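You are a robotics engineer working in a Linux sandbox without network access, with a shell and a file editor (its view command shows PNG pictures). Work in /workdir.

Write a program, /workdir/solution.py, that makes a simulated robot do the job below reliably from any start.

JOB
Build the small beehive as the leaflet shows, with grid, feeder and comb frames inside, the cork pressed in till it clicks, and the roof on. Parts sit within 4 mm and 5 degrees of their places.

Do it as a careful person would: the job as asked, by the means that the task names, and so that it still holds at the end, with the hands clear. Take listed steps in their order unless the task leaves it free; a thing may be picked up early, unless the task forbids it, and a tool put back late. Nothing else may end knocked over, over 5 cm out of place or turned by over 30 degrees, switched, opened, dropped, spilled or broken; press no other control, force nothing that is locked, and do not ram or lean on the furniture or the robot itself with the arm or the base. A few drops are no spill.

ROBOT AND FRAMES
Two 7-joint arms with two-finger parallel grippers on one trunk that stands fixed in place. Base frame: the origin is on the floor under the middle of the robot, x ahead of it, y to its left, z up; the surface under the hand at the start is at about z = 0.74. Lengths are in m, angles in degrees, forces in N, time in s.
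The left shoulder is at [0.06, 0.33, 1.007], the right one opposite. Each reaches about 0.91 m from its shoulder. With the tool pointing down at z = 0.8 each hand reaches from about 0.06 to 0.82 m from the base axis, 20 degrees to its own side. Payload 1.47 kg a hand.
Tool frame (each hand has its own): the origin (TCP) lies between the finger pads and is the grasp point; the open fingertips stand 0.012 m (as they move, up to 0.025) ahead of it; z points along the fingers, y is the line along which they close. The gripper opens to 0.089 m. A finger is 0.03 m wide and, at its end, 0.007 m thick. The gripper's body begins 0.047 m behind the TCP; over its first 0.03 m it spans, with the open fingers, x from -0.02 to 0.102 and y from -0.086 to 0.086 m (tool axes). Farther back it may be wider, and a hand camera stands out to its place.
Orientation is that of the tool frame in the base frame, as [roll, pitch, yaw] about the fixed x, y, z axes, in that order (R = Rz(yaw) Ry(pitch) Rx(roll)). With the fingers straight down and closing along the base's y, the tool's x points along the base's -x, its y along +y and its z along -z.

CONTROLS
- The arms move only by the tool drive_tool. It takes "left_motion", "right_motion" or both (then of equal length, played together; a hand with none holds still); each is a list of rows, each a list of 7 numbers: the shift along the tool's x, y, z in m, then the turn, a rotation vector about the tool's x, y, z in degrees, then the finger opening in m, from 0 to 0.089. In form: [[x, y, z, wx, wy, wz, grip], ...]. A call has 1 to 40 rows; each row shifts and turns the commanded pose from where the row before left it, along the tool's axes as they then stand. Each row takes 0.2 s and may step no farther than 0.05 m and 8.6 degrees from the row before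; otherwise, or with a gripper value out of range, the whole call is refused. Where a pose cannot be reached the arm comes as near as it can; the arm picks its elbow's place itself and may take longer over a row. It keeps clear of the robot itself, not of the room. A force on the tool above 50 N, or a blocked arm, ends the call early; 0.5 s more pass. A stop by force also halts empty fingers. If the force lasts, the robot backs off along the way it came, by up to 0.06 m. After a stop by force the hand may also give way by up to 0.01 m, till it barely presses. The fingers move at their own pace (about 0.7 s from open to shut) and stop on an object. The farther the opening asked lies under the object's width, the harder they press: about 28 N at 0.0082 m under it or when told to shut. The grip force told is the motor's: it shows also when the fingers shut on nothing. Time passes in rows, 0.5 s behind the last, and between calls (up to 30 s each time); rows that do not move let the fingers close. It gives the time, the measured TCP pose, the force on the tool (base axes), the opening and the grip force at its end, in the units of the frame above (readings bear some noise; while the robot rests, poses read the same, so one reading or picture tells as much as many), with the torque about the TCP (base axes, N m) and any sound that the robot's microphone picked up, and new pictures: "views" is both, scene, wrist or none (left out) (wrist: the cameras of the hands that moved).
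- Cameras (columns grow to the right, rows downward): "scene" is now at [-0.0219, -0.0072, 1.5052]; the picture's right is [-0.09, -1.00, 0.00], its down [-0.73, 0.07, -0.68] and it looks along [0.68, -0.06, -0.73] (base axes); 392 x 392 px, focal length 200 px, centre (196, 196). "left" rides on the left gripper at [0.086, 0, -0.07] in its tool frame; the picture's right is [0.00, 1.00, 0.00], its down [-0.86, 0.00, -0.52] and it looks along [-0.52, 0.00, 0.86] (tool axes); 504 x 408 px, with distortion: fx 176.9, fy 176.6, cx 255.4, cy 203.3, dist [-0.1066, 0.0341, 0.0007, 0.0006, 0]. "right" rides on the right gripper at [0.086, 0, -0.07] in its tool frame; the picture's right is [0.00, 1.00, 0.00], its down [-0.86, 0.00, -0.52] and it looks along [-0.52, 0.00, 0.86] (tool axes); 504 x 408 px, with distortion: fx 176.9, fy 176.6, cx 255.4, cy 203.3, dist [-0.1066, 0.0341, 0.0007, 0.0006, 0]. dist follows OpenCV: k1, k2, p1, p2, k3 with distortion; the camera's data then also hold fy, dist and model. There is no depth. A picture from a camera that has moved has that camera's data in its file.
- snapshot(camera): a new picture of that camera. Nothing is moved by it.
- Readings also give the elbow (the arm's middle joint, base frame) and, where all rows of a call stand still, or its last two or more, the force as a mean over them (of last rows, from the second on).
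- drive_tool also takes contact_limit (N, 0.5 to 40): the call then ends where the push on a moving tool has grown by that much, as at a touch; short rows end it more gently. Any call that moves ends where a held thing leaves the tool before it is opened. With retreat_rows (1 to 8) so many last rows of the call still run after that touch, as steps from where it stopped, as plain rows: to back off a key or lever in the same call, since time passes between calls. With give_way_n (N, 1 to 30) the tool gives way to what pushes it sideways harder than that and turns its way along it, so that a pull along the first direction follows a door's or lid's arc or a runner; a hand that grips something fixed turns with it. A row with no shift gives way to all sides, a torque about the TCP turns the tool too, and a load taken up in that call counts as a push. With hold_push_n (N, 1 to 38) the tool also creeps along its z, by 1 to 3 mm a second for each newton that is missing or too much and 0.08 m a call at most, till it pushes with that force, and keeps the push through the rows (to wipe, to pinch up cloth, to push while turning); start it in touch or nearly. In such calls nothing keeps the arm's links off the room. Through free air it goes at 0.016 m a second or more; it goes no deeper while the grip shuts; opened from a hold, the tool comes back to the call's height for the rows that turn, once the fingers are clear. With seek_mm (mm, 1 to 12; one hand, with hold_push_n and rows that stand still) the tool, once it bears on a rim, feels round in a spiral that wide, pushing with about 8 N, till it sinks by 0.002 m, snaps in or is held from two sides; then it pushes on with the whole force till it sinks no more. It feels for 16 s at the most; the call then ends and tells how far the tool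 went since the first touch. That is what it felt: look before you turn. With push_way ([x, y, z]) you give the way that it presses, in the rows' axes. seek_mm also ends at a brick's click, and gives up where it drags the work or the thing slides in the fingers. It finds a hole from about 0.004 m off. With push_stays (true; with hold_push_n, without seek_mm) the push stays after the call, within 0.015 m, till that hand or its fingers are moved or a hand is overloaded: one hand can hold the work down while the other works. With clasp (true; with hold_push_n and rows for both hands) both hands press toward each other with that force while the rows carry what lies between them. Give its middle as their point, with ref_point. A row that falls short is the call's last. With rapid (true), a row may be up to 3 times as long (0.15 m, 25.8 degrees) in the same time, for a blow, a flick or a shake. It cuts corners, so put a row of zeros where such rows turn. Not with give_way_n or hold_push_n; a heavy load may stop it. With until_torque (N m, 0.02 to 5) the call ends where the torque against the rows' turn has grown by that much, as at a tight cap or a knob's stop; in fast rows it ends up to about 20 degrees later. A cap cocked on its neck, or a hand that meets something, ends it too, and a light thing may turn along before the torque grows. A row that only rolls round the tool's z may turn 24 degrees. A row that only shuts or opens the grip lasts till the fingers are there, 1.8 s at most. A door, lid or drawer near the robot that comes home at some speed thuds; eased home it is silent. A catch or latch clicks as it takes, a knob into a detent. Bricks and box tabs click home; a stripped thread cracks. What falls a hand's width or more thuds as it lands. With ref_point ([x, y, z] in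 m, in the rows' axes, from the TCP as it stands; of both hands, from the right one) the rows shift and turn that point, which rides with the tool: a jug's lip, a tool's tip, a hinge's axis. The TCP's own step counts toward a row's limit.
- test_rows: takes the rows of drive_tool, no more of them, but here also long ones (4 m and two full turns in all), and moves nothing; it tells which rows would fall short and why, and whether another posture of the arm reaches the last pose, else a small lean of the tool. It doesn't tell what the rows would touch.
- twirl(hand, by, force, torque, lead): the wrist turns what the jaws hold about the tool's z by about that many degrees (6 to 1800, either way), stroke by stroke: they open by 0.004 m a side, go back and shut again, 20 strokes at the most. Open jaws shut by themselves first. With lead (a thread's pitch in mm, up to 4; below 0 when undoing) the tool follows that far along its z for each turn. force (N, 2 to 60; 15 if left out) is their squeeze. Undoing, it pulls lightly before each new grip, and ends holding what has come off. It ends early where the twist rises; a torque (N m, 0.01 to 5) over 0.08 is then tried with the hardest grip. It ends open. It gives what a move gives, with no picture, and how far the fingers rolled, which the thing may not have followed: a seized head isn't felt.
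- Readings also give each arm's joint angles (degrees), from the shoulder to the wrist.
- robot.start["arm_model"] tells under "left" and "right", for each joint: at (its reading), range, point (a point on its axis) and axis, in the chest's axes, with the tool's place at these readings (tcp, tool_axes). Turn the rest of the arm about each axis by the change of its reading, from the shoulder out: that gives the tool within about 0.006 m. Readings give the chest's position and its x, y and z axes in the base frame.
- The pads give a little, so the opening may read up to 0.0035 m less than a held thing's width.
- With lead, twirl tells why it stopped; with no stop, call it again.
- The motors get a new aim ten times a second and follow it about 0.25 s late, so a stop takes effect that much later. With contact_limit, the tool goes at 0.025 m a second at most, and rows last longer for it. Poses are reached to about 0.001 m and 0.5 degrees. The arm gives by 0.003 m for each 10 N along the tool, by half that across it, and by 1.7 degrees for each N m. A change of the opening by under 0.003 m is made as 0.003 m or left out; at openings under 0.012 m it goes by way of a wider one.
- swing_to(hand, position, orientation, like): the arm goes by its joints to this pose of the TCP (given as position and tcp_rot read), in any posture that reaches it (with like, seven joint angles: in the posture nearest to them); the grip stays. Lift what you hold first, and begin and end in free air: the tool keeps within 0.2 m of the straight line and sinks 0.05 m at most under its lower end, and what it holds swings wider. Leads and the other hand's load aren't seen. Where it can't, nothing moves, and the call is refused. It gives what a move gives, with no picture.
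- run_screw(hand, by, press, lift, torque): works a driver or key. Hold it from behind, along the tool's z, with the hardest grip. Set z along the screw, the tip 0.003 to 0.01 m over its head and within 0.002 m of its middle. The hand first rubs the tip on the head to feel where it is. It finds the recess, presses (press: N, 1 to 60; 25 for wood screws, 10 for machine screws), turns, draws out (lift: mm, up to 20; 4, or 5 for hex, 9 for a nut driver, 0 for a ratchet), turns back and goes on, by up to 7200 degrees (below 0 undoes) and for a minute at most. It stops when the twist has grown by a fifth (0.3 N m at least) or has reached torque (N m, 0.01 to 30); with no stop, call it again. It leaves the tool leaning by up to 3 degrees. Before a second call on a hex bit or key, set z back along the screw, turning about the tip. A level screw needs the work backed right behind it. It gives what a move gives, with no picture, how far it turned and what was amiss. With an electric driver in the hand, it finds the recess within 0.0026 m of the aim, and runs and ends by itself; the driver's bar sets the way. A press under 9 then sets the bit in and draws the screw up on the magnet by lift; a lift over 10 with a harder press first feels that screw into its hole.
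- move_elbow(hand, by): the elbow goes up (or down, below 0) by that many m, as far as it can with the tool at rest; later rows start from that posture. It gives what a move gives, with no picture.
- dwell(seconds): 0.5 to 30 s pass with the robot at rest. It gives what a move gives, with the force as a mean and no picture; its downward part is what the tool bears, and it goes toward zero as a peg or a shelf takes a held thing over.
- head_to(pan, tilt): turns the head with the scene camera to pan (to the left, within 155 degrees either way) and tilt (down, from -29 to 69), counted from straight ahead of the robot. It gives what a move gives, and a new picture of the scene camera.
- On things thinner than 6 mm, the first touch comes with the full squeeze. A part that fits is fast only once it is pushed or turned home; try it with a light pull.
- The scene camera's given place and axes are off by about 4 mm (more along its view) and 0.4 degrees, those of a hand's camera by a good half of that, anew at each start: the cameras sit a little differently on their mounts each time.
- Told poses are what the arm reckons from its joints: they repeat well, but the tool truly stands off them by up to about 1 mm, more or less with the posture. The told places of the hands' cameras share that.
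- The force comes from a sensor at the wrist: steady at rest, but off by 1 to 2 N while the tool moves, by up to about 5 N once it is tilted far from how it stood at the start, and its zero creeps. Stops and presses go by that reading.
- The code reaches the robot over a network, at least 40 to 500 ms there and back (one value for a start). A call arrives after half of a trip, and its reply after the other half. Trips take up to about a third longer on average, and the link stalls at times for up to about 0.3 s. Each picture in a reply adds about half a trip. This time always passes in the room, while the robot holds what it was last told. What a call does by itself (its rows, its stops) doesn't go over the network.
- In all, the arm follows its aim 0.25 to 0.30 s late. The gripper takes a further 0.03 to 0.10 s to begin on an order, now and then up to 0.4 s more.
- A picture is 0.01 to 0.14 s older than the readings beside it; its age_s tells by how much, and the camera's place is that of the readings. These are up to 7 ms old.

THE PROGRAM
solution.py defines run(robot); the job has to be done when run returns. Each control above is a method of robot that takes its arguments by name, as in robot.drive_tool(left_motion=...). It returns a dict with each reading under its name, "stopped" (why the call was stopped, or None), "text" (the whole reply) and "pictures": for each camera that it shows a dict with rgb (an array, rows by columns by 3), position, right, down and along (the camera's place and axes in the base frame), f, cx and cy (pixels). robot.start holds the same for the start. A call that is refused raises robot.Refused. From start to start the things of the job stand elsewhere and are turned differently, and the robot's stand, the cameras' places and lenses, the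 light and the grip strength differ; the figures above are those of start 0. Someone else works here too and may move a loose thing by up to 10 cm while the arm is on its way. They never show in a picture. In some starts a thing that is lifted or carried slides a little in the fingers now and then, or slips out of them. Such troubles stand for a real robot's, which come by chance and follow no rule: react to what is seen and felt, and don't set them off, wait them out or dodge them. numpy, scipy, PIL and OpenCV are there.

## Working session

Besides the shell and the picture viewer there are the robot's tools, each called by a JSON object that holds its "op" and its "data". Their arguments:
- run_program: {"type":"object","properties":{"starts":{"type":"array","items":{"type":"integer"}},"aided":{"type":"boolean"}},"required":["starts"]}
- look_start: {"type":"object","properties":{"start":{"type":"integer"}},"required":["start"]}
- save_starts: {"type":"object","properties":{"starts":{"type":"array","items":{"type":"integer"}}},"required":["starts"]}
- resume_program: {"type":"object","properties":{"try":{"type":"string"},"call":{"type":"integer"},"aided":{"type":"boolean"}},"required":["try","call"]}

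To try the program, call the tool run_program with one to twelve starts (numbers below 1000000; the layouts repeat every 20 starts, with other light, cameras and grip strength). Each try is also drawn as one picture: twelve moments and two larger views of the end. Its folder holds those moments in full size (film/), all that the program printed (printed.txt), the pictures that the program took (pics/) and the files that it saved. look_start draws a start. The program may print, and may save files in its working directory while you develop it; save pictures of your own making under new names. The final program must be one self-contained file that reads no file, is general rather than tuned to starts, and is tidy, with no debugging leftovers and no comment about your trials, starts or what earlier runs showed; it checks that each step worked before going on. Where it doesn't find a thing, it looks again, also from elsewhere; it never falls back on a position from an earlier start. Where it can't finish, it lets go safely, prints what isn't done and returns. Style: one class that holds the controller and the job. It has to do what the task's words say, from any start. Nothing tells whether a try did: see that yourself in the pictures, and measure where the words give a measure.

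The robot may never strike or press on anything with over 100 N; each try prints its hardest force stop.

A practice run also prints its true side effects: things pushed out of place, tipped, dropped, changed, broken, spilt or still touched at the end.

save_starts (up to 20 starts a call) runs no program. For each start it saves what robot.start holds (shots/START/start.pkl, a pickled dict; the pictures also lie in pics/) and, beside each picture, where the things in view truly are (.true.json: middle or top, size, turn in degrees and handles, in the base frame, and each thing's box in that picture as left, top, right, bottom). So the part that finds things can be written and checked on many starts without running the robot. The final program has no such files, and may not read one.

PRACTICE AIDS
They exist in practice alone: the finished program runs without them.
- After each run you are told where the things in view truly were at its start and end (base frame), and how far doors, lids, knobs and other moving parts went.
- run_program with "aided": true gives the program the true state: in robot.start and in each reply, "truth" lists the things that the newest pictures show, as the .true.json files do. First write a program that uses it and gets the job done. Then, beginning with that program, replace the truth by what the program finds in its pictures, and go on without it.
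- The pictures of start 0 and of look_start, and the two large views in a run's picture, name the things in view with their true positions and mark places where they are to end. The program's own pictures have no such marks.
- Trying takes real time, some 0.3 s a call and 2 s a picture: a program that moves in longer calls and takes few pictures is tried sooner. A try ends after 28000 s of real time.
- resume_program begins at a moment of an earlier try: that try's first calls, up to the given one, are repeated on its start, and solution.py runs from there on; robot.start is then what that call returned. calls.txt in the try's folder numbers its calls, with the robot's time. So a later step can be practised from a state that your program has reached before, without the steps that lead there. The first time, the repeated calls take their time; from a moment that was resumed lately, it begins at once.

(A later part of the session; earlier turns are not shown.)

```bash
cd /workdir; sed -n 1,330p src/p4_job.py
```

```text
# ------------------------------------------------------------------------------------------ job

# Places (x, y, yaw) from which the left hand looks over the table; the right one mirrors them.
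LOOKOUTS = (((0.42, 0.40, -45), (0.60, 0.36, -135), (0.58, 0.05, 135), (0.42, 0.02, 20),
             (0.42, 0.02, -70)),
            ((0.34, 0.10, 60), (0.52, 0.22, 90), (0.66, 0.22, 180), (0.52, 0.52, -90),
             (0.52, 0.52, 0)))
# The parts, already built in, that guide a part to its place.
GUIDES = {"grid": ["yellow wall", "blue wall"], "frame": ["yellow wall", "blue wall"],
          "gate": ["yellow wall"], "cork": ["cover"]}
# Shifts (mm, along and across the part) for one try after another at going in.
FEELERS = ((0, 0), (0, 0), (0, 0.9), (0, -0.9), (1.2, 0), (-1.2, 0), (1, 1.5), (-1, -1.5),
           (-1, 1.5), (1, -1.5))
# Roll (degrees), push and sinking (mm) of a hand that straddles a flat plate.
STRADDLE_WAY = ((8, 3, 0), (4, 4, 0), (0, 5, 0), (-3, 6, 0), (-6, 8, 2), (-8, 10, 4), (-4, 10, 6),
                (0, 10, 6), (0, 10, 0))


class Setback(Exception):
    """A step has not worked; the part is looked for anew and the step is done again."""


class Blocked(Setback):
    """An arm has not got to where it was sent."""


class HiveBuilder:
    def __init__(self, robot):
        self.robot = robot
        self.reading = robot.start
        self.opening = dict.fromkeys(HANDS, WIDE_OPEN)
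        self.mounts = {camera: np.eye(4) for camera in (*HANDS, "scene")}
        self.gains = {}
        self.table = None
        self.poses = {}
        self.held = {}
        self.built = []
        self.drawn = set()
        self.shunned = []
        self.hand_overs = 0
        self.sounds = ""

    # ---- moving

    def tool(self, hand):
        return (shift(*self.reading[f"{hand}_position"])
                @ turn("xyz", self.reading[f"{hand}_tcp_rot"]))

    def width(self, hand):
        return self.reading[f"{hand}_grip_width"]

    def call(self, control, **arguments):
        try:
            reply = getattr(self.robot, control)(**arguments)
        except self.robot.Refused as refusal:
            raise Blocked(f"{control} was refused: {refusal}") from refusal
        self.reading = {**self.reading, **reply}
        self.sounds += str(reply.get("heard", ""))
        for hand, (name, in_hand, width) in list(self.held.items()):
            if self.width(hand) < width / 2 or (
                    "left the tool" in (reply["stopped"] or "") and len(self.held) == 1):
                del self.held[hand]
                raise Setback(f"the {name} has left the fingers")
            self.locate(name, self.tool(hand) @ in_hand)

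    def rows(self, hand, poses):
        steps = [inverse(first) @ second for first, second in zip([self.tool(hand), *poses], poses)]
        return [np.r_[step[:3, 3], Rotation.from_matrix(step[:3, :3]).as_rotvec(degrees=True),
                      self.opening[hand]].round(6).tolist() for step in steps]

    def drive(self, hand, poses, step=0.045, **options):
        """Takes the tool through the poses; tells whether it got to the last one."""
        way = [pose for start, end in zip([self.tool(hand), *poses], poses)
               for pose in between(start, end, step)]
        for first in range(0, len(way), 40):
            leg = way[first:first + 40]
            self.call("drive_tool", **{f"{hand}_motion": self.rows(hand, leg)}, **options)
            if self.reading["stopped"] or distance(self.tool(hand), leg[-1]) > 0.006:
                return False
        return True

    def move(self, hand, *poses, step=0.02, **options):
        if not self.drive(hand, poses, step, **options):
            raise Blocked(f"the {hand} hand was held up")

    def set_fingers(self, hand, opening):
        self.opening[hand] = float(np.clip(opening, 0, WIDE_OPEN))
        self.drive(hand, [self.tool(hand)])

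    def rise(self, hand, height=CRUISE):
        """Up to a height, where an empty hand opens to clear its camera's view."""
        if self.tool(hand)[2, 3] < height - 0.02:
            self.move(hand, *climb(hand, self.tool(hand), height=height)[1:], step=0.045)
        if hand not in self.held and self.opening[hand] < WIDE_OPEN:
            self.set_fingers(hand, WIDE_OPEN)

    def swing(self, hand, goal):
        for pose in stages(hand, self.tool(hand), self.reading[f"{hand}_joint angles"], goal, 150):
            angles = Rotation.from_matrix(pose[:3, :3]).as_euler("xyz", degrees=True)
            self.call("swing_to", hand=hand, position=pose[:3, 3].tolist(), orientation=angles.tolist(),
                      like=np.clip(posture(hand, pose)["joints"], -174, 174).tolist())
            if distance(self.tool(hand), pose) > 0.01:
                raise Blocked(f"the {hand} arm was held up")

    def travel(self, hand, goal):
        """Up, across at cruising height (if need be by way of the side), and down."""
        way = climb(hand, goal)[::-1]
        self.rise(hand)
        try:
            self.swing(hand, way[0])
        except Blocked:
            self.withdraw(hand)
            self.swing(hand, parking(hand, posture(hand, way[0])["joints"][6], hand in self.held))
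            self.swing(hand, way[0])
        if distance(way[0], goal) > MM:
            self.move(hand, *way[1:], step=0.045)

    def ferry(self, hand, *stops):
        """Carries the held part to the last of the stops, low if the way is free."""
        way = low_route(hand, *self.held[hand][:2], [self.tool(hand), *stops], self.poses)
        if way is None or not self.drive(hand, way):
            self.travel(hand, stops[-1])
            return
        if np.abs(posture(hand, way[-1])["joints"] - self.reading[f"{hand}_joint angles"]).max() > 12:
            self.swing(hand, way[-1])
        self.drive(hand, stops[-1:], 0.02, contact_limit=6)

    def withdraw(self, hand):
        goal = parking(hand, self.reading[f"{hand}_joint angles"][6], hand in self.held)
        self.rise(hand)
        if distance(self.tool(hand), goal) > 0.02:
            self.swing(hand, goal)

    def park(self, hand):
        """Takes a hand out to its side; if the other arm is in its way, that one goes first."""
        try:
            self.withdraw(hand)
        except Blocked:
            with contextlib.suppress(Blocked):
                self.withdraw(OTHER[hand])
            self.drive(hand, [self.tool(hand) @ shift(z=-0.03)], 0.01)
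            self.withdraw(hand)

    def clear_hands(self):
        for hand in HANDS:
            if hand not in self.held and not self.opening[hand]:
                self.set_fingers(hand, self.width(hand) + 0.008)
        for hand in sorted(HANDS, key=lambda side: (side in self.held, -self.tool(side)[2, 3])):
            self.park(hand)

    # ---- looking

    def view(self, camera):
        """The newest picture of a camera, corrected for its colour cast and its mount."""
        hands = [(self.tool(hand), hand_boxes(self.width(hand))[:-2 if hand == camera else None])
                 for hand in HANDS]
        view = make_view(camera, self.reading["pictures"][camera], hands, self.gains.get(camera, 1))
        return {**view, "pose": view["pose"] @ self.mounts[camera]}

    def look(self, *cameras):
        views = []
        for camera in cameras:
            self.call("snapshot", camera=camera)
            views.append(self.view(camera))
        return views

    def look_round(self, lookouts):
        self.clear_hands()
        self.call("head_to", pan=0, tilt=52)
        views = self.look("scene")
        for hand in HANDS:
            for x, y, yaw in () if hand in self.held else lookouts:
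                with contextlib.suppress(Blocked):
                    self.swing(hand, pointing_down(x, y * SIDE[hand], 1.0, yaw * SIDE[hand]))
                    views += self.look(hand)
            self.park(hand)
        return views

    def watch(self, hand, name, seat):
        """Brings a free hand's camera to bear on the part in the other hand, leaving that hand
        its way to the seat.  Gives the camera that watches."""
        other = OTHER[hand]
        way = climb(other, seat @ inverse(self.held[other][1]))
        goals = viewpoints(hand, name, self.poses, seat, self.tool(other), self.width(other))
        for goal in goals[:20:5]:
            with contextlib.suppress(Blocked):
                self.travel(hand, goal)
                self.call("test_rows", **{f"{other}_motion": self.rows(other, way)})
                if "other arm" not in self.reading["text"]:
                    return hand
        self.park(hand)
        return "scene"

    def riders(self, name):
        """The parts that stand in the hive or in the rack."""
        if name == "rack" and name in self.poses:
            return [part for part, slot in SLOTS.items() if part in self.poses
                    and distance(self.poses[part], self.poses[name] @ spot(*slot, 15)) < 0.012]
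        return self.built if name == "hive" else []

    def locate(self, name, pose):
        """Notes a thing's new pose; what stands in it has moved along."""
        self.poses.update({rider: pose @ inverse(self.poses[name]) @ self.poses[rider]
                           for rider in self.riders(name)})
        self.poses[name] = pose

    def freedom(self, name):
        """The things that move as one with this one, and how far off they may be."""
        pose = self.poses[name]
        for hand, (part, in_hand, width) in self.held.items():
            if part == name:
                twist, rock = 2 * (name in ("cover", "gate")), 3 * (width > 0.04)
                return [name], pads(self.tool(hand), width), spread(
                    (1.5, 0, 5), (rock + twist / 4, 0.8 if name == "cork" else 4, rock / 2 + twist))
        if pose[2, 2] > 0.99999:
            return [name, *self.riders(name)], pose, spread((4, 4, 0), (0, 0, 2.5))
        return [name], shift(*middle(name, pose)), spread((4, 4, 0.7), (1.5, 1.5, 5))

    def measure(self, levels, views, **loose):
        """Refines the poses of things, and tells whether the views bear each out to its level."""
        groups = [loose.get(name) or self.freedom(name) for name in levels]
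        slack = [([number], None, spread(1.5, 0.2) if number else spread(0.6, 0.15))
                 for number in range(len(views))]
        play = [([name], self.poses[name], spread((0.7, 0.3, 0), (0.1, 0, 0.1)))
                for name in ("yellow wall", "blue wall", "cover") if name in groups[0][0][1:]]
        poses = self.poses
        for name, group in zip(levels, groups):
            views, poses = refit(views, poses, name, [group, *slack * (group is groups[0])])
        views, poses, _ = fit_edges(views, poses, groups + slack + play, (3, 2, 1.5))
        if any(agreement(views, name, poses, LIKELY) < level for name, level in levels.items()):
            return False
        self.poses = poses
        for hand, (name, _, width) in self.held.items():
            self.held[hand] = name, inverse(self.tool(hand)) @ poses[name], width
        return True

    def find(self, name, views):
        """Confirms a thing where it was, or seeks it: upright, and failing that in any position."""
        former, riders = self.poses.get(name), self.riders(name)
        if (former is not None and self.measure({name: CERTAIN}, views)
                and agreement(views, name, self.poses) > CERTAIN):
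            return True
        known = without(self.poses, *riders)
        score, pose = 0.0, former
        if former is not None:
            score = agreement(views, name, self.poses) * support(name, known)
        for upright in (False,) if name == "gate" or name in SLOTS else (True, False):
            if score < CERTAIN and (upright or name in PLACES):
                found = search(views, name, known, upright)
                if found[0] > score + (0.12 if score > SURE and not upright else 0):
                    score, pose = found
        if score > SURE:
            self.locate(name, right_way_up(name, pose, former))
        return score > SURE

    def calibrate(self, views):
        """Finds how the cameras truly sit, from how things stand in many views."""
        loose = [([number for number, view in enumerate(views) if view["camera"] == camera], None,
                  spread(3, 0.4)) for camera in self.mounts]
        loose += [([number], None, spread(0.3, 0.03)) for number in range(len(views))]
        loose += [self.freedom(name) for name in self.poses if name not in ("leaflet", "gate")]
        views[:], self.poses, moves = fit_edges(views, self.poses, loose, (8, 6, 4, 3, 2, 2))
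        self.mounts = {camera: mount @ move for (camera, mount), move in zip(self.mounts.items(), moves)}

    def survey(self):
        """Finds all things from scratch, calibrating the cameras on the way."""
        self.gains = {camera: white_balance(self.view(camera)) for camera in self.mounts}
        for lookouts in LOOKOUTS:
            views, self.poses = self.look_round(lookouts), {}
            if self.find("hive", views):
                self.calibrate(views)
            if self.find("panels", views):
                rack = self.poses["rack"] = self.poses.pop("panels")
                self.poses.update({name: rack @ spot(x, y, 15) for name, (x, y) in SLOTS.items()})
            for name in ("leaflet", "roof", "cover", "feeder", "cork", "gate"):
                self.find(name, views)
            self.calibrate(views)
            self.table = table_places(views, [evidence(view, {}) for view in views], 0.02)
            if {"hive", "rack", "leaflet"} <= set(self.poses):
                break
        if not {"hive", "rack"} <= set(self.poses):
            raise Setback("the hive floor or the rack is not to be seen")

    def look_again(self, wanted):
        """Brings all poses up to date, till the hive and the wanted part have been seen."""
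        held = [name for name, _, _ in self.held.values()]
        for lookouts in LOOKOUTS:
            views = self.look_round(lookouts)
            names = [name for name in ("hive", "rack", "leaflet", *PLACES)
                     if name not in (*self.built, *held)]
            missing = [name for name in sorted(names, key=wanted.__eq__)
                       if not self.find(name, views)]
            if "hive" not in missing and wanted not in missing:
                return
        raise Setback(f"the hive or the {wanted} is not to be seen")

    # ---- handling

    def take(self, name, grip):
        """Closes a hand on a part, which lies free or is held by the other hand."""
        hand, planned, views = grip.hand, self.poses[name], []

        def aim(back):
            return self.poses[name] @ grip.pose @ leaned(grip.lean) @ shift(z=-back)

        def check():
            views[:] = views * (has_fallen(planned) and not self.held) + self.look(*self.held, hand)
            if not self.measure({name: SURE}, views):
                raise Setback(f"the {name} is not where it was")
            moved = distance(planned @ grip.pose, self.poses[name] @ grip.pose)
            if not self.held and (moved > 0.012 or angle_between(planned, self.poses[name]) > 12):
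                raise Setback(f"the {name} has moved")

        self.travel(hand, aim(0.11) if self.held else perch(hand, aim(0.05), self.poses))
        check()
        self.set_fingers(hand, grip.width + allowance(grip.lean))
        self.move(hand, within_reach(hand, aim(0.05)), step=0.01)
        check()
        if grip.width > STRADDLE:
            self.straddle(hand, aim(0), np.sign(grip.pose[2, 1]))
        else:
            way = [within_reach(hand, aim(RUN_IN)), aim(0)]
            if self.drive(hand, way, 0.02, contact_limit=6) and grip.width > 0.07:
                self.drive(hand, [shift(z=-0.008) @ aim(0)], MM, contact_limit=3)
                self.drive(hand, [shift(z=0.002) @ self.tool(hand)])
            if (inverse(self.tool(hand)) @ aim(0))[2, 3] > 3 * MM:
                raise Blocked(f"the fingers have met something on their way to the {name}")
        self.set_fingers(hand, grip.width - 0.012 if grip.width > 0.04 else 0)
        self.opening[hand] = 0.0
        if abs(grip.lean) == SCOOP:
```

```bash
cd /workdir; sed -n 331,600p src/p4_job.py; cat dev/hook.py; cat dev/build.sh; cat dev/stress.sh dev/stress.py
```

```text
            self.move(hand, shift(z=0.6 * model(name)["size"].max()) @ self.tool(hand), step=0.006)
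        if not -0.004 < self.width(hand) - grip.width < 0.002:
            raise Setback(f"the fingers have missed the {name}")
        self.held[hand] = name, inverse(grip.pose), self.width(hand)

    def straddle(self, hand, goal, side):
        """Gets the fingers round a flat plate that is as wide as they open: one goes down beside
        it and pushes it along, and the other is pressed down over the far edge."""
        self.move(hand, shift(z=0.02) @ rolled(goal, side, 8, -5))
        self.drive(hand, [rolled(goal, side, 8, -5)], 0.003, contact_limit=8)
        self.drive(hand, [shift(z=-sink * MM) @ rolled(goal, side, angle, push)
                          for angle, push, sink in STRADDLE_WAY], 0.0015)

    def let_go(self, hand, back):
        """Opens the fingers a little, or rolls them off a wide plate, and draws them along `back`."""
        _, in_hand, width = self.held.pop(hand)
        self.set_fingers(hand, self.width(hand) + 0.008)
        if width > STRADDLE:
            self.drive(hand, [rolled(self.tool(hand), -np.sign(in_hand[1, 2]), 12, push)
                              for push in (0, -4)], 0.002)
        self.move(hand, shift(*back) @ self.tool(hand), step=0.008)

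    def draw_nearer(self, name):
        """Slides the hive floor or the rack a little toward the robot by one of its posts."""
        grip = post_grip(name, self.poses)
        if grip is None:
            raise Setback(f"the {name} is out of reach")
        self.park(OTHER[grip.hand])
        self.take(name, grip)
        self.move(grip.hand, DRAW @ self.tool(grip.hand), step=0.003)
        self.drawn.add(name)
        self.let_go(grip.hand, 0.05 * UP)

    def rake(self, name):
        """Drags a fallen part into the open, with the shut fingers pressed on it."""
        plan = plan_rake(name, self.poses, self.table, self.shunned)
        if plan is None:
            raise Setback(f"there is no way to fetch the {name}")
        hand, tool, drag = plan
        self.shunned.append(tool)
        self.park(OTHER[hand])
        self.travel(hand, perch(hand, shift(z=0.04) @ tool, self.poses))
        self.set_fingers(hand, 0)
        self.move(hand, tool, contact_limit=6)
        self.drive(hand, [shift(z=-0.02) @ tool], 0.002, contact_limit=5)
        self.drive(hand, [drag @ self.tool(hand)], 0.004, hold_push_n=8,
                   push_way=(-tool[2, :3]).tolist())
        self.drive(hand, [shift(z=0.06) @ self.tool(hand)], 0.01)
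        self.poses[name] = drag @ self.poses[name]

    def pick_up(self, name, grip):
        self.park(OTHER[grip.hand])
        self.shunned.append(self.poses[name] @ grip.pose)
        self.take(name, grip)
        self.move(grip.hand, shift(z=0.015) @ self.tool(grip.hand), contact_limit=15)
        self.shunned.pop()
        self.hand_overs = 0
        self.rise(grip.hand, carrying_height(name, self.tool(grip.hand), inverse(grip.pose)))

    def hand_over(self, name, giver, taker):
        """Passes a part on, away from the hive and the table's edge."""
        poses, costs = meetings(giver, taker, MEETING_PLACES)
        costs -= 30 * elbow_room(MEETING_PLACES, self.table,
                                 without(self.poses, "rack", *PLACES))[:, None]
        self.ferry(giver.hand, poses.reshape(-1, 4, 4)[costs.argmin()] @ giver.pose)
        self.take(name, taker)
        self.let_go(giver.hand, -0.11 * self.tool(giver.hand)[:3, 2])
        self.park(giver.hand)

    def seat(self, name, place):
        """Where a part has to go, given how the parts that guide it truly stand."""
        hive = self.poses["hive"]
        points = [apply(inverse(hive) @ self.poses[guide], np.array([place[0, 3], 0, 0.04]))
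                  - apply(PLACES[guide], np.array([place[0, 3], 0, 0.04]))
                  for guide in GUIDES.get(kind(name), [])] or [np.zeros(3)]
        skew = np.degrees((points[0][0] - points[-1][0]) / 0.124)
        return hive @ shift(*np.mean(points, axis=0)[:2]) @ place @ turn("z", skew)

    def sight(self, name, cameras, level):
        """Measures the hive and the held part."""
        if not self.measure({"hive": SURE, name: level}, self.look(*cameras)):
            raise Setback(f"the {name} or the hive is not where it should be")

    def lower(self, hand, name, seat, push):
        """Lets a part down till it bears with `push` newtons, slowly at each opening."""
        height = (self.poses[name][2, 3] - seat[2, 3]) / MM
        way = []
        while height > -12:
            height -= np.clip(min(abs(height - mark) for mark in [0, *ENTRIES[kind(name)]]) - 2, 1, 5)
            way.append(above(name, seat, height * MM) @ inverse(self.held[hand][1]))
        self.drive(hand, way, contact_limit=push)

    def carry(self, hand, pose):
        """Brings the held part to a pose nearby, unless it touches something first."""
        self.drive(hand, [pose @ inverse(self.held[hand][1])], 0.005, contact_limit=5)

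    def in_place(self, name, place, slack=1.0):
        off = inverse(self.seat(name, place)) @ self.poses[name]
        aside = length(middle(name, off)[:2] - model(name)["middle"][:2])
        if name == "cork":
            return self.clicked() or max(aside, off[2, 3]) < 3.6 * MM * slack
        return (aside < 3 * MM * slack and off[2, 3] < 2.5 * MM * slack
                and angle_between(np.eye(4), off) < 2.5 * slack)

    def clicked(self):
        return "snap" in self.sounds or "click" in self.sounds

    def press_cork(self, hand, seat):
        """Presses on the cork with the shut fingers till it clicks."""
        tools = np.array([pointing_down(*apply(seat, 0.026 * UP), yaw) for yaw in range(0, 360, 15)]
                         ) @ shift(z=-fingertip(0))
        tools = np.vstack([tools @ shift(z=0.025) @ turn("y", lean) @ shift(z=-0.025)
                           for lean in (0, 10, -10)])
        tool = tools[np.argmin(strain(hand, tools) + tilt(tools) / 3
                               + [angle_between(self.tool(hand), tool) / 90 for tool in tools])]
        self.move(hand, shift(z=0.02) @ tool)
        self.set_fingers(hand, 0)
        self.move(hand, shift(z=0.003) @ tool)
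        self.drive(hand, [shift(z=-0.028) @ tool], 0.85 * MM, contact_limit=40)
        self.drive(hand, [shift(z=0.04) @ tool], 0.01)
        self.set_fingers(hand, 0.04)
        if not self.clicked():
            raise Setback("the cork has not clicked")

    def put_in(self, name, hand, place):
        def ends():
            seat = self.seat(name, place)
            return np.array([seat, hover(name, seat)]) @ inverse(self.held[hand][1])

        stops = [within_reach(hand, shift(z=0.012) @ ends()[1])]
        if name == "gate":
            stops.insert(0, round_the_corner(self.poses, stops[0], ends()[1] @ self.held[hand][1]))
        self.ferry(hand, *stops)
        cameras = [hand, self.watch(OTHER[hand], name, self.seat(name, place))]
        self.sight(name, cameras, SURE)
        self.sounds = ""
        height = entry = ENTRIES[kind(name)][0] * MM
        push = 6 if "wall" in name else 4
        for along, across in FEELERS:
            if strain(hand, ends(), margin=2 * MM).max() == np.inf:
                raise Setback(f"the {name} has shifted too far in the fingers")
            seat = self.seat(name, place) @ spot(along, across, 0)
            self.carry(hand, above(name, seat, height + 7 * MM))
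            self.carry(hand, above(name, seat, height + 4 * MM))
            self.lower(hand, name, seat, push)
            felt_home = self.in_place(name, place)
            self.sight(name, cameras, LIKELY)
            if self.in_place(name, place, slack=2 if felt_home else 1):
                break
            foot = model(name)["corners"] * [1, 1, 0]
            height = min(apply(inverse(seat) @ self.poses[name], foot)[:, 2].max(), entry)
            if height < entry - 3 * MM:
                push = min(push + 3, 13)
            self.move(hand, shift(z=0.005) @ self.tool(hand))
        else:
            raise Setback(f"the {name} does not go in")
        self.let_go(hand, 0.05 * UP)
        seat = self.poses[name] = self.seat(name, place)
        if name == "cork" and not self.clicked():
            self.press_cork(hand, seat)
        seen = self.measure({"hive": SURE, name: LIKELY}, self.look(*cameras),
                            **{name: ([name], seat, spread(1, (0.2, 0.7, 0.5)))})
        self.park(OTHER[hand])
        if not seen or not self.in_place(name, place, slack=1.5):
            raise Setback(f"the {name} has not stayed in its place")

    def set_down(self, hand):
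        """Puts the held part down on the freest piece of table nearby."""
        name, tool = self.held[hand][0], self.tool(hand)
        others = without(self.poses, name)
        foot = np.append(middle(name, self.poses[name])[:2],
                         apply(self.poses[name], model(name)["corners"])[:, 2].min() - 0.02)
        tools = np.array([shift(*place - foot) @ tool for place in self.table])
        room = np.minimum(clearance(tools, hand_boxes(WIDE_OPEN), opaque(others)) + 0.08,
                          elbow_room(self.table, self.table, others))
        self.travel(hand, tools[np.argmin(strain(hand, tools) - 50 * np.minimum(room, 0.15)
                                          + length(self.table - foot))])
        self.carry(hand, shift(z=-0.045) @ self.poses[name])
        self.let_go(hand, 0.05 * UP)

    # ---- the job

    def choose(self, step):
        """The loose part for this step (one that lies in the hive comes first), the grip to pick
        it up with if there is any, and which of hive floor and rack have to be drawn nearer."""
        names = [name for name in self.poses if kind(name) == kind(step) and name not in self.built]
        if not names:
            raise Setback(f"the {step} has not been seen")
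        hive = self.poses["hive"], bounds(model("hive")["cores"])
        names = [name for name in names
                 if gap(self.poses[name], model(name)["cores"], *hive)[0] < 2 * MM] or names
        names.sort(key=lambda name: not has_fallen(self.poses[name]))
        least, best = np.inf, (names[0], None, ())
        for bases in ((), ("hive",), ("rack",), ("rack", "hive")):
            effort = len(bases) * (20 if has_fallen(self.poses[names[0]]) else 6)
            if least < effort or self.drawn.intersection(bases):
                continue
            moved = {name: DRAW @ pose for base in bases for name, pose in self.poses.items()
                     if name == base or stands_on(name, base, self.poses)}
            for name in names:
                plan = plan_move(name, {**self.poses, **moved}, PLACES[step], shunned=self.shunned)
                if plan.cost + effort < least:
                    least, best = plan.cost + effort, (name, plan.grips[0], bases)
        return best

    def fetch(self, name, grip, bases):
        """Picks a part up, or does the next thing that is needed for that."""
        if bases:
            self.draw_nearer(bases[0])
            self.look_again(name)
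        elif grip:
            self.pick_up(name, grip)
        else:
            self.rake(name)
            raise Setback(f"the {name} lay where it could not be gripped")

    def deliver(self, name, place):
        """Hands the held part over as often as it takes, and puts it in."""
        while True:
            (hand, (_, in_hand, width)), = self.held.items()
            plan = plan_move(name, self.poses, place, Grip(hand, inverse(in_hand), width, 0))
            if len(plan.grips) == 1:
                return self.put_in(name, hand, plan.place)
            if not plan.grips or self.hand_overs >= 3:
                self.set_down(hand)
                raise Setback(f"the {name} has to be picked up anew")
            self.hand_overs += 1
            self.hand_over(name, *plan.grips)

    def is_home(self, name, place):
        return not self.held and (name != "cork" or self.clicked()) and any(
            self.in_place(name, place @ turn("z", twin), slack=1.3)
            for twin in TWINS.get(kind(name), [0]))

    def install(self, step):
        """Does one step of the leaflet, starting over after each setback."""
        name, place, troubles = step, PLACES[step], collections.Counter()
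        while sum(troubles.values()) < 18 and max(troubles.values(), default=0) < 6:
            try:
                if troubles:
                    self.look_again(name)
                if not (troubles and self.is_home(name, place)):
                    while not self.held:
                        name, grip, bases = self.choose(step)
                        self.fetch(name, grip, bases)
                    self.deliver(name, place)
                self.built.append(name)
                return
            except Setback as trouble:
                print(f"Setback: {trouble}.")
                troubles[str(trouble)] += 1
        raise Setback(f"the {step} could not be built in")

    def run(self):
        try:
            self.survey()
            for step in list(PLACES)[len(self.built):]:
                self.install(step)
            print("The hive is built.")
        except Setback as trouble:
            print(f"Stopped: {trouble}. Not done: {', '.join(list(PLACES)[len(self.built):])}.")
        for hand in list(self.held):
            with contextlib.suppress(Setback):
                self.set_down(hand)
        with contextlib.suppress(Setback):
            self.clear_hands()


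def run(robot):
    HiveBuilder(robot).run()


# ===== dev logging =====
import pickle, time, traceback, os
np.set_printoptions(suppress=True,linewidth=200)
_LOG=open('log.txt','w'); _N=[0]; _T=[0.0]; _B=[None]; _M=[0]
def log(*a): _LOG.write(f'[{_N[0]} {_T[0]:.0f}s] '+' '.join(str(x) for x in a)+'\n'); _LOG.flush()
def p6(T): return '('+' '.join(f'{v:.1f}' for v in np.r_[T[:3,3]*1000,Rotation.from_matrix(T[:3,:3]).as_rotvec(degrees=True)])+')'
def _wrap(name,after=None,before=None):
    if not hasattr(HiveBuilder,name): return
    f=getattr(HiveBuilder,name)
    def g(self,*a,**k):
        _B[0]=self
        c=before(self,*a,**k) if before else None
        r=f(self,*a,**k)
        if after: after(self,r,c,*a,**k)
        return r
    setattr(HiveBuilder,name,g)
class _Robot:
    def __init__(s,r): s._r=r; s.start=r.start; s.Refused=r.Refused
    def __getattr__(s,n):
        def f(**k):
            _N[0]+=1
            try: r=getattr(s._r,n)(**k)
            except s.Refused as e: log('REFUSED',n,e); raise
            _T[0]=r.get('time_s',_T[0]); _X['last']=n
            if 'right_elbow' in r and _B[0] is not None and _B[0].table is not None:
                tb=_B[0].table.min(0); _X['stack']=min(_X.get('stack',(9,)),(round(float(length(np.maximum(np.array(r['right_elbow'])-[tb[0]-.435,tb[1]+.235,1.125],0))),3),_N[0],r['right_elbow']))
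            if n=='test_rows': log('   test',r['text'][:200].replace('\n',' / ')); return r
            h=k.get('hand') or ('left' if 'left_motion' in k else 'right' if 'right_motion' in k else None)
            odd=[l for l in r['text'].split('\n') if l and not l.startswith(('left_','right_','chest','head pan','time_s','stops so far','left joints allow','right joints allow'))]
            if h: log('   .',n[:5],h[0],len(k.get(h+'_motion',[])),{a:b for a,b in k.items() if np.isscalar(b) and a!='hand'} or '',r[h+'_position'],'F',r[h+'_force'],'M',r[h+'_moment'],'w',r[h+'_grip_width'])
            if r['stopped'] or (odd and n not in('snapshot','head_to')): log('   . !' if len(odd)==1 and 'as much as was asked' in odd[0] else '  !',' / '.join(odd).replace('; the commanded pose now lies on the row\'s line, as far along as the tool got','')[:500],[x for x in r if x not in s.start and not x.startswith(('left','right','stop'))])
            if n=='snapshot': _X.setdefault('truth',[]).append(r.get('truth') or [])
            return r
        return f
_X={}
def _pack(views): return [{**{k:v for k,v in w.items() if k not in('likeness','image')},'image':np.clip(w['image']+.5,0,255).astype(np.uint8)} for w in views]
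def _state(s): return {k:__import__('copy').deepcopy(v) for k,v in vars(s).items() if k not in('robot','reading')}
_ag=agreement; _S={}
def agreement(views,name,poses,*a):
    r=_ag(views,name,poses,*a); _S[name]=r; _S['views']=[v['pose'] for v in views]; _S['poses']=poses; return r
def _m_after(s,r,c,names,views,*a,**k):
    names=list(names)[::-1]
    if len(views)>3: return
    _M[0]+=1
    pickle.dump({'views':_pack(views),'posed':_S['views'],'fitted':_S['poses'],'before':c,'after':_state(s),'names':names,'reading':{k:v for k,v in s.reading.items() if k!='pictures'},'args':(a,k)},open(f'm{_M[0]:03d}.pkl','wb'))
    log(f' m{_M[0]}',''.join(v['camera'][0] for v in views),*[f'| {n} {_S.get(n) or 0:.2f} {p6(inverse(c["poses"][n])@_S["poses"][n])}' for n in names],'' if r else 'FAIL')
_wrap('measure',_m_after,lambda s,*a,**k:_state(s))
def _f_after(s,r,c,name,views,*a,**k):
    if _X.get('fv') is not views:
        _X['fv']=views; _M[0]+=1; pickle.dump({'views':_pack(views),'before':c,'after':_state(s),'names':[name],'args':(a,k),'reading':{k:v for k,v in s.reading.items() if k!='pictures'}},open(f'm{_M[0]:03d}.pkl','wb'))
    log(f' find m{_M[0]}',name,r,p6(s.poses[name]@shift(*model(name)['middle'])) if r else '',f'{_ag(views,name,s.poses) or 0:.2f}' if r else '')
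_wrap('find',_f_after,lambda s,*a,**k:_state(s))
_wrap('calibrate',lambda s,r,c,v:log(' mounts',*[p6(m) for m in s.mounts.values()]))
_wrap('lower',lambda s,r,c,h,n,seat,*a,**k:log(' lower',n,'from',c,'to',p6(inverse(seat)@s.poses[n]),'F',s.reading[h+'_force']),lambda s,h,n,seat,*a,**k:p6(inverse(seat)@s.poses[n]))
_TN={'hive floor':'hive','yellow hive wall':'yellow wall','blue hive wall':'blue wall','white hive wall':'white wall','red queen grid':'grid','comb frame':'frame','green entrance gate':'gate','bee feeder':'feeder','inner cover':'cover','hive roof':'roof','cork':'cork'}
def _truth(s,n,place):
    th=sum(_X.get('truth',[])[-2:],[]); H=[t for t in th if t['name']=='hive floor']; P=[t for t in th if _TN.get(t['name'])==kind(n)]
    if not H or not P: return '-'
    h=s.poses['hive'].copy(); h[:3,3]=np.array(H[0]['centre'])-h[:3,:3]@model('hive')['middle']; h[2,3]=TABLE
    t=min(P,key=lambda t:length(np.array(t['centre'])-middle(n,s.poses[n])))
    return f"{((apply(inverse(h@place),np.array(t['centre']))-model(n)['middle'])*1000).round(1)} yaw {(t['yaw']-H[0]['yaw']+45)%90-45:.0f} tilt {t.get('tilt')}"
_wrap('in_place',lambda s,r,c,n,place,slack=1:log('INPLACE' if 1<slack<2 else ' seated' if _X.get('last')=='snapshot' else ' felt',n,r,p6(inverse(s.poses['hive']@place)@s.poses[n]),'truth',_truth(s,n,place)))
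_wrap('take',lambda s,r,c,n,g:log(' took',n,'w',s.width(g.hand),'force',s.reading[g.hand+'_grasp_force']))
def _step(s,step,*a):
    if len(s.built)>LAST: raise Setback('enough')
    log('STEP',step,'cpu',round(time.process_time())); pickle.dump(_state(s),open(f'state{_N[0]}.pkl','wb'))
_wrap('install',None,_step)
_pm=plan_move
def plan_move(name,poses,place,*a,**k):
    p=_pm(name,poses,place,*a,**k)
    log(' plan',name,f'{p.cost:.1f}',*[f'{g.hand} w{g.width*1000:.0f} lean{g.lean} {p6(g.pose)}' for g in p.grips]); return p
_lr=low_route
def low_route(hand,*a):
    w=_lr(hand,*a); log(' route',None if w is None else len(w)); return w
_wrap('swing',None,lambda s,h,g:distance(s.tool(h),g)<0.004 and angle_between(s.tool(h),g)<3 and log(' drift',(posture(h,g)['joints']-s.reading[h+'_joint angles']).round()))
def _la(s,*a): pickle.dump(_state(s),open(f'state{_N[0]}.pkl','wb'))
_wrap('look_again',None,_la)
_si=Setback.__init__
def _sinit(self,*a): _si(self,*a); log('SETBACK',*a)
Setback.__init__=_sinit
RESUME=None; LOOK=True; LAST=99
def run(robot):
    b=HiveBuilder(_Robot(robot))
    if RESUME:
        vars(b).update(pickle.loads(RESUME)); HiveBuilder.survey=lambda s:s.look_again(list(PLACES)[len(s.built)]) if LOOK else None
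    try: b.run()
    except Exception: log(traceback.format_exc()); print(traceback.format_exc()[-600:])
    log('END',b.built,'cpu',round(time.process_time()),'stack',_X.get('stack'))
#!/bin/bash
# build.sh dev [statefile] | final
cd /workdir
python3 - "$@" <<'P'
import sys,glob
s='\n\n'.join(open(f).read() for f in sorted(glob.glob('src/p*.py')))
if sys.argv[1]=='dev':
    s+=open('dev/hook.py').read()
    if len(sys.argv)>2: s+='\nRESUME=%r\n'%open(sys.argv[2],'rb').read()
compile(s,'solution.py','exec')
open('solution.py','w').write(s); print(len(s.split('\n')),'lines')
P
#!/bin/bash
# stress.sh "{2:(0.3,0.7)}" seed [state]: dev build that drops the parts of these steps on the way to the hive
cd /workdir; dev/build.sh dev $3; sed "s/%STEPS%/$1/; s/%SEED%/$2/" dev/stress.py >> solution.py

# forced drops (dev only)
DROP_P=1; DROP_STEPS=%STEPS%; DROP_SEED=%SEED%
_fe=HiveBuilder.ferry; _dropped=set()
def _ferry_drop(s,h,*stops):
    k=len(s.built); name=s.held[h][0]
    if k in _dropped or k not in DROP_STEPS or (name=='gate' and len(stops)<2) or s.held[h][2]>STRADDLE: return _fe(s,h,*stops)
    _dropped.add(k)
    r=np.random.default_rng([DROP_SEED,k,int(abs(s.robot.start['left_position'][0])*1e4)]); f=r.uniform(*DROP_STEPS[k])
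    way=low_route(h,*s.held[h][:2],[s.tool(h),*stops],s.poses)
    if way is None or r.uniform()>DROP_P: return _fe(s,h,*stops)
    s.drive(h,way[:int(f*len(way))+1]); s.held.clear(); log('FORCED DROP',name,round(f,2),p6(s.poses[name]))
    s.set_fingers(h,s.width(h)+0.006); s.call('dwell',seconds=1.0)
    raise Setback(f'the {name} was dropped on purpose')
HiveBuilder.ferry=_ferry_drop
```

```bash
cd /workdir; cat dev/lg.sh dev/sm.sh; grep -n -E "FORCED|SETBACK|STEP|find m" runs/035_start12/log.txt | grep -E "FORCED|SETBACK|STEP|blue" | head -40
```

```text
#!/bin/bash
# lg.sh run from to [width]
awk -F'[][ ]' -v a=$2 -v b=$3 '$2>=a && $2<=b' /workdir/runs/$1/log.txt | grep -v '\. !' | sed -E "s/'contact_limit': //; s/ M \[[^]]*\]//; s/ +/ /g; s/out of reach, approached as far as the arm can//" | cut -c1-${4:-150}
#!/bin/bash
# short summary of run logs
for d in "$@"; do echo "== $d"; grep -E 'SETBACK|END|Trace|Error|  ! |INPLACE.*False' $d/log.txt | grep -vE '\. !|heard: snap' | sed -E "s/END \[.*('[a-z 0-9]+')\]/END \1/; s/out of reach, approached as far as the arm can//; s/; the commanded pose.*//" | cut -c1-170 | head -${N:-12}; grep ' lower ' $d/log.txt | awk '{print $4($5=="wall"?$6:$5)}' | sed 's/from//' | uniq -c | awk '$1>1{printf "%s:%s ",$2,$1}'; echo; done
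32:[33 74s] STEP yellow wall cpu 55
70:[62 163s] STEP blue wall cpu 60
88:[75 190s] FORCED DROP blue wall 0.24 (676.2 145.8 905.0 -7.5 -1.5 -102.5)
91:[77 192s] SETBACK the blue wall was dropped on purpose
125:[108 254s]  find m9 blue wall True (770.1 121.8 758.6 87.6 84.8 55.0) 0.77
134:[114 298s] SETBACK the left hand was held up
136:[115 301s] SETBACK the left hand was held up
171:[147 363s]  find m11 blue wall True (770.7 121.6 758.4 87.7 84.7 55.1) 0.77
185:[157 413s] SETBACK the fingers have met something on their way to the blue wall
221:[190 478s]  find m14 blue wall True (770.6 121.6 758.4 87.7 84.8 55.1) 0.76
230:[196 522s] SETBACK the left hand was held up
232:[197 525s] SETBACK the left hand was held up
267:[229 588s]  find m16 blue wall True (770.2 121.4 758.4 87.6 84.7 55.1) 0.77
326:[277 719s] STEP white wall 1 cpu 491
369:[310 787s] STEP white wall 2 cpu 496
408:[341 850s] STEP grid cpu 500
452:[376 926s] STEP feeder cpu 505
492:[408 991s] STEP frame 1 cpu 511
609:[488 1122s] SETBACK the frame 2 does not go in
731:[576 1303s] SETBACK the frame 2 does not go in
761:[601 1386s] SETBACK the frame 2 has to be picked up anew
906:[710 1613s] SETBACK the frame 1 does not go in
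935:[734 1691s] SETBACK the frame 1 has to be picked up anew
1082:[844 1919s] SETBACK the frame 1 does not go in
1206:[933 2101s] SETBACK the frame 1 does not go in
1236:[958 2186s] SETBACK the frame 1 has to be picked up anew
1385:[1070 2417s] SETBACK the frame 3 does not go in
1414:[1094 2502s] SETBACK the frame 3 has to be picked up anew
1558:[1202 2718s] SETBACK the frame 3 does not go in
1676:[1289 2894s] SETBACK the frame 3 has not stayed in its place
1780:[1385 3110s] SETBACK the frame 3 has to be picked up anew
1929:[1497 3338s] SETBACK the frame 1 does not go in
1959:[1522 3402s] SETBACK the frame 1 has to be picked up anew
2103:[1630 3620s] SETBACK the frame 1 does not go in
2225:[1718 3785s] SETBACK the frame 1 does not go in
2226:[1718 3785s] SETBACK the frame 1 could not be built in
```

```bash
cd /workdir; dev/lg.sh 035_start12 108 116 260; echo; dev/lg.sh 035_start12 147 158 220| grep -v "find m"; echo; dev/lg.sh 035_start12 229 277 200 | grep -v "find m"; cat dev/zf.py dev/zz.py
```

```text
[108 254s] . swing r 0 [0.3003, -0.5196, 1.0602] F [0.1, -0.1, -0.1] w 0.0889
[108 254s] find m9 hive True (639.8 -125.6 809.0 0.0 0.0 161.8) 0.84
[108 254s] find m9 rack True (579.4 244.8 771.5 0.0 0.0 -79.7) 0.69
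[108 254s] find m9 leaflet True (896.2 -73.6 874.2 -23.9 23.1 -85.7) 0.94
[108 254s] find m9 white wall 1 True (591.9 171.5 800.0 0.0 0.0 -79.7) 0.85
[108 254s] find m9 white wall 2 True (565.3 317.6 800.0 0.0 0.0 -79.6) 0.87
[108 254s] find m9 grid True (501.2 304.8 799.5 0.0 0.0 -79.8) 0.78
[108 254s] find m9 feeder True (445.1 -27.4 781.9 -0.0 -0.0 -163.9) 0.79
[108 254s] find m9 frame 1 True (527.3 159.9 796.0 0.0 0.0 -79.6) 0.66
[108 254s] find m9 frame 2 True (463.1 148.4 796.0 0.0 0.0 -79.6) 0.61
[108 254s] find m9 frame 3 True (436.2 294.1 796.0 0.0 0.0 -79.6) 0.64
[108 254s] find m9 gate True (653.4 434.0 746.0 55.5 42.9 64.7) 0.92
[108 254s] find m9 cover True (445.8 -424.1 752.0 0.0 0.0 -87.3) 0.89
[108 254s] find m9 cork True (431.5 -181.4 752.0 -0.0 -0.0 -172.2) 0.83
[108 254s] find m9 roof True (680.4 -461.1 774.5 0.0 0.0 170.9) 0.79
[108 254s] find m9 blue wall True (770.1 121.8 758.6 87.6 84.8 55.0) 0.77
[108 254s] INPLACE blue wall False (-8.2 -341.6 24.1 95.6 -71.7 -46.8) truth [ -47.2 -351. -36. ] yaw 16 tilt 113
[108 254s] plan blue wall 12.2 left w8 lean0 (-51.4 0.0 -11.9 23.5 -0.0 178.5) right w8 lean0 (-1.8 0.0 78.5 178.5 -0.0 23.5)
[109 287s] . swing l 0 [0.4866, 0.29, 1.0607] F [-0.2, 0.0, -1.8] w 0.0889
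[110 290s] . swing l 0 [0.6729, 0.0614, 1.06] F [0.3, -0.7, -3.1] w 0.0889
[111 293s] . drive l 10 [0.673, 0.0604, 0.8737] F [0.1, -0.8, -3.0] w 0.0889
[112 293s] m10 l | blue wall 0.69 (-1.5 -0.9 -0.4 -1.0 0.2 0.2) 
[113 296s] . drive l 1 [0.6728, 0.0606, 0.8736] F [0.2, -0.8, -3.2] w 0.0179
[114 298s] . drive l 8 [0.6749, 0.0555, 0.8217] F [-4.2, 5.1, 22.4] w 0.0177
[114 298s] SETBACK the left hand was held up
[115 301s] . drive l 10 [0.6673, 0.0335, 1.0383] F [0.1, -0.6, -3.4] w 0.0177
[115 301s] SETBACK the left hand was held up
[116 303s] . drive l 4 [0.6407, 0.0258, 1.05] F [0.3, -0.7, -3.2] w 0.0177

[147 363s] . swing r 0 [0.3003, -0.5203, 1.0598] F [-0.2, -0.1, 0.2] w 0.0889
[147 363s] INPLACE blue wall False (-8.7 -341.4 23.9 95.6 -71.7 -46.7) truth [ -47. -351. -36.] yaw 16 tilt 113
[147 363s] plan blue wall 14.1 left w8 lean0 (-86.2 0.0 -12.6 0.0 7.5 0.0) right w8 lean0 (-2.6 0.0 78.3 176.5 -0.0 35.1)
[148 396s] . swing l 0 [0.3952, 0.3979, 1.0592] F [-0.6, -0.1, -0.5] w 0.0889
[149 398s] . swing l 0 [0.4856, 0.2763, 1.0595] F [-0.4, 0.0, -1.4] w 0.0889
[150 401s] . swing l 0 [0.5783, 0.1542, 1.0597] F [-0.5, -0.3, -2.3] w 0.0884
[151 403s] . swing l 0 [0.6705, 0.0321, 1.0595] F [0.0, -0.7, -2.7] w 0.0889
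[152 406s] . drive l 10 [0.6712, 0.0323, 0.8745] F [-0.1, -0.8, -2.7] w 0.0884
[153 406s] m12 l | blue wall 0.67 (0.9 -0.0 -1.7 -0.6 -0.8 -0.3) 
[154 408s] . drive l 1 [0.6713, 0.0325, 0.8747] F [0.0, -0.7, -2.7] w 0.0185
[155 410s] . drive l 7 [0.6689, 0.0336, 0.8056] F [0.4, -0.8, -2.1] w 0.0185
[156 410s] m13 ll | blue wall 0.65 (-1.0 -0.4 1.1 -0.3 0.4 0.1) 
[157 413s] . drive l 3 {6} [0.6726, 0.0336, 0.802] F [-1.1, -1.4, -1.9] w 0.0185
[157 413s] SETBACK the fingers have met something on their way to the blue wall
[158 416s] . drive l 10 [0.6719, 0.0344, 1.0599] F [-0.1, -0.9, -2.9] w 0.0185

[229 588s] . swing r 0 [0.3012, -0.5201, 1.0598] F [-0.2, -0.2, 0.1] w 0.0889
[229 588s] INPLACE blue wall False (-8.3 -341.2 23.9 95.5 -71.7 -46.8) truth [ -46.7 -352. -36. ] yaw 16 tilt 113
[229 588s] plan blue wall 16.2 left w8 lean38 (-0.5 0.0 -10.9 0.0 -22.5 0.0) right w8 lean0 (0.9 0.0 78.7 -0.0 -172.5 -0.0)
[230 620s] . swing l 0 [0.7082, 0.1362, 1.0596] F [-0.2, 0.0, -0.3] w 0.0889
[231 623s] . drive l 10 [0.7075, 0.1369, 0.9048] F [-0.4, 0.1, -0.1] w 0.0889
[232 623s] m17 l | blue wall 0.80 (0.0 -0.0 0.5 0.3 -0.6 -0.5) 
[233 625s] . drive l 1 [0.7076, 0.137, 0.9053] F [-0.4, 0.2, -0.2] w 0.026
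[234 628s] . drive l 8 [0.7084, 0.1377, 0.8338] F [-0.2, 0.2, 0.0] w 0.026
[235 628s] m18 ll | blue wall 0.77 (-0.1 -0.2 -0.1 -0.1 0.5 0.4) 
[236 631s] . drive l 3 {6} [0.7279, 0.1203, 0.7923] F [-0.2, 0.0, 0.0] w 0.026
[237 632s] . drive l 1 [0.7296, 0.1214, 0.7972] F [-0.6, 1.4, 4.0] w 0.0161
[238 637s] . drive l 19 [0.7289, 0.1199, 0.9065] F [-0.3, 0.1, -0.8] w 0.0081
[238 637s] took blue wall w 0.0081 force 27.8
[239 638s] . drive l 1 {15} [0.7295, 0.119, 0.9207] F [-0.3, 0.1, -0.8] w 0.0081
[240 641s] . drive l 10 [0.7292, 0.1198, 1.0006] F [0.0, -0.1, -0.8] w 0.0081
[240 641s] plan blue wall 5.1 left w8 lean0 (-0.5 0.0 -10.9 0.0 -22.5 0.0) right w8 lean0 (0.9 0.0 78.7 -0.0 -172.5 -0.0)
[240 641s] route 34
[241 649s] . drive l 34 [0.6002, 0.2489, 1.0502] F [2.5, -0.8, 2.3] w 0.0081
[241 649s] drift [ 17. -1. -21. -0. 6. 6. -1.]
[242 650s] . swing l 0 [0.6003, 0.2504, 1.0497] F [2.7, -1.0, 2.2] w 0.0081
[243 652s] . drive l 1 {6} [0.5998, 0.2495, 1.0505] F [2.6, -0.9, 2.5] w 0.0081
[244 654s] . swing r 0 [0.4498, -0.2336, 1.0757] F [0.5, -1.0, 1.0] w 0.0889
[245 656s] . swing r 0 [0.5988, 0.0538, 1.0914] F [1.9, -4.0, 1.6] w 0.0889
[247 656s] m19 lr | blue wall 0.67 (-1.8 -0.0 2.5 -0.0 -9.3 0.0) 
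[248 660s] . drive r 1 [0.5992, 0.0548, 1.0918] F [2.0, -3.7, 1.8] w 0.0177
[249 662s] . drive r 7 [0.5986, 0.1078, 1.0539] F [2.0, -4.5, 2.2] w 0.0179
[251 662s] m20 lr | blue wall 0.74 (0.1 -0.0 1.4 -0.0 -1.3 -0.0) 
[252 666s] . drive r 3 {6} [0.5998, 0.1562, 1.0474] F [2.6, -4.6, 1.8] w 0.0177
[253 667s] . drive r 1 [0.5997, 0.1563, 1.0472] F [2.0, -5.0, 1.7] w 0.0081
[253 667s] took blue wall w 0.0081 force 28.5
[254 668s] . drive l 1 [0.6001, 0.2498, 1.0504] F [2.5, -0.9, 2.8] w 0.0161
[255 672s] . drive l 14 [0.6002, 0.3569, 1.0788] F [2.7, -1.0, 3.1] w 0.0164
[256 674s] . drive l 1 [0.6002, 0.3567, 1.0788] F [2.4, -0.9, 2.7] w 0.0889
[257 676s] . swing l 0 [0.2994, 0.5201, 1.0599] F [0.1, -0.2, 0.0] w 0.0889
[257 676s] plan blue wall 0.1 right w8 lean0 (0.9 0.0 78.7 -0.0 -172.5 -0.0)
[257 676s] route 25
[258 682s] . drive r 25 [0.6134, -0.1987, 0.9731] F [-0.3, -0.1, 0.1] w 0.0081
[258 682s] drift [-12. -0. 13. -0. -4. -0. 2.]
[259 683s] . swing r 0 [0.6148, -0.1986, 0.9732] F [-0.6, -0.3, 0.3] w 0.0081
[260 684s] . drive r 1 {6} [0.6147, -0.1989, 0.9741] F [-0.5, -0.3, 0.1] w 0.0081
[261 687s] . swing l 0 [0.4583, 0.2259, 1.0599] F [0.1, -0.1, 1.0] w 0.0889
[262 690s] . swing l 0 [0.6148, -0.0675, 1.06] F [0.6, -0.4, 1.4] w 0.0889
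[263 693s] . drive l 10 [0.6154, -0.0673, 1.0173] F [0.8, -0.5, 1.8] w 0.0889
[264 693s] test every row is in reach
[266 693s] m21 rl | blue wall 0.50 (2.5 -0.0 -0.3 -0.0 -1.3 -0.0) | hive 0.92 (-0.2 0.2 0.0 0.0 0.0 0.0) 
[267 696s] . drive r 3 {5} [0.6153, -0.1981, 0.9612] F [-0.7, 0.0, 0.4] w 0.0081
[268 698s] . drive r 1 {5} [0.6164, -0.1992, 0.9581] F [-0.3, -0.2, 0.7] w 0.0081
[269 706s] . drive r 40 {6} [0.6153, -0.1986, 0.8345] F [-0.5, -0.4, 0.7] w 0.0081
[269 706s] lower blue wall from (-0.9 0.0 124.0 0.0 0.1 -0.1) to (0.6 -0.0 0.4 0.1 -0.1 -0.2) F [-0.5, -0.4, 0.7]
[269 706s] felt blue wall True (0.6 -0.0 0.4 0.1 -0.1 -0.2) truth [ 0.4 4.6 140. ] yaw 0 tilt 1
[271 706s] m22 rl | blue wall 0.45 (0.9 -0.0 1.1 0.0 -0.3 0.0) | hive 0.91 (-0.0 -0.1 0.0 0.0 0.0 -0.1) 
[271 706s] seated blue wall True (1.4 0.1 1.6 0.1 -0.4 -0.0) truth [0.2 4.6 0. ] yaw 0 tilt 0
[272 709s] . drive r 1 [0.6141, -0.1986, 0.8345] F [-1.0, -0.1, 0.3] w 0.0161
[273 711s] . drive r 7 [0.6139, -0.1986, 0.8846] F [-0.8, -0.2, 0.5] w 0.0161
[275 711s] m23 rl | blue wall 0.48 (0.8 -0.2 1.4 0.2 0.2 0.2) | hive 0.92 (0.2 -0.4 0.0 0.0 0.0 0.1) 
[276 716s] . drive l 10 [0.6148, -0.0675, 1.0605] F [0.9, -0.2, 1.4] w 0.0889
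[277 719s] . swing l 0 [0.2998, 0.5201, 1.0602] F [0.2, 0.2, 0.0] w 0.0889
[277 719s] INPLACE blue wall True (0.7 0.1 1.4 0.2 0.2 0.1) truth [0.3 4.6 0. ] yaw 0 tilt 0
[277 719s] STEP white wall 1 cpu 491
[277 719s] plan white wall 1 0.1 left w8 lean0 (-0.0 0.0 78.8 0.0 180.0 0.0)
[277 719s] plan white wall 2 0.0 left w8 lean0 (0.0 -0.0 78.8 -180.0 0.0 0.0)
"""zf.py run name half i j.. : overlays of the pose that find() logged"""
from tr import *
import re
ims=[]; n=sys.argv[2]; h=int(sys.argv[3]); f=max(1,110//h); L=open(f'/workdir/runs/{sys.argv[1]}/log.txt').read()
for i in sys.argv[4:]:
    d=mload(sys.argv[1],i); P=d['after']['poses']
    q=np.array(re.search(rf'find m{i} {n} True \(([^)]*)\)',L)[1].split(),float)
    P[n]=nudge([*q[:3]*MM,*np.radians(q[3:])])@shift(*-model(n)['middle'])
    for v in sorted(d['views'],key=lambda v:-len(visible_edges(v,n,P))/distance(v['pose'],P[n]))[:6]:
        u=project(v,middle(n,P[n])[None])[0]
        v['image']=255*(np.clip(v['image'],0,255)/255)**0.7
        im=overlay(v,P,f,[n]); im=im if v['camera']=='scene' else im[::-1,::-1]
        im=cv2.getRectSubPix(np.ascontiguousarray(im),(2*h*f,2*h*f),tuple(((u*f).round()+.5).tolist()))
        ims.append(im if v['camera']=='scene' else im[::-1,::-1])
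vis.save('a',vis.grid(ims,6))
"""zz.py run name half i j ... : zoomed overlays about one part -> view/a.png"""
from tr import *
ims=[]; n=sys.argv[2]; h=int(sys.argv[3]); f=max(1,160//h)
for i in sys.argv[4:]:
    d=mload(sys.argv[1],i,True); P=d['after']['poses']
    for v in d['views']:
        u=project(v,middle(n,P[n])[None])[0]
        if not in_picture(v,u): continue
        v['image']=255*(np.clip(v['image'],0,255)/255)**0.7
        im=overlay(v,P,f,[n]); im=im if v['camera']=='scene' else im[::-1,::-1]
        im=cv2.getRectSubPix(np.ascontiguousarray(im),(2*h*f,2*h*f),tuple(((u*f).round()+.5).tolist()))
        ims.append(im if v['camera']=='scene' else im[::-1,::-1])
vis.save('a',vis.grid(ims,min(4,len(ims))))
```

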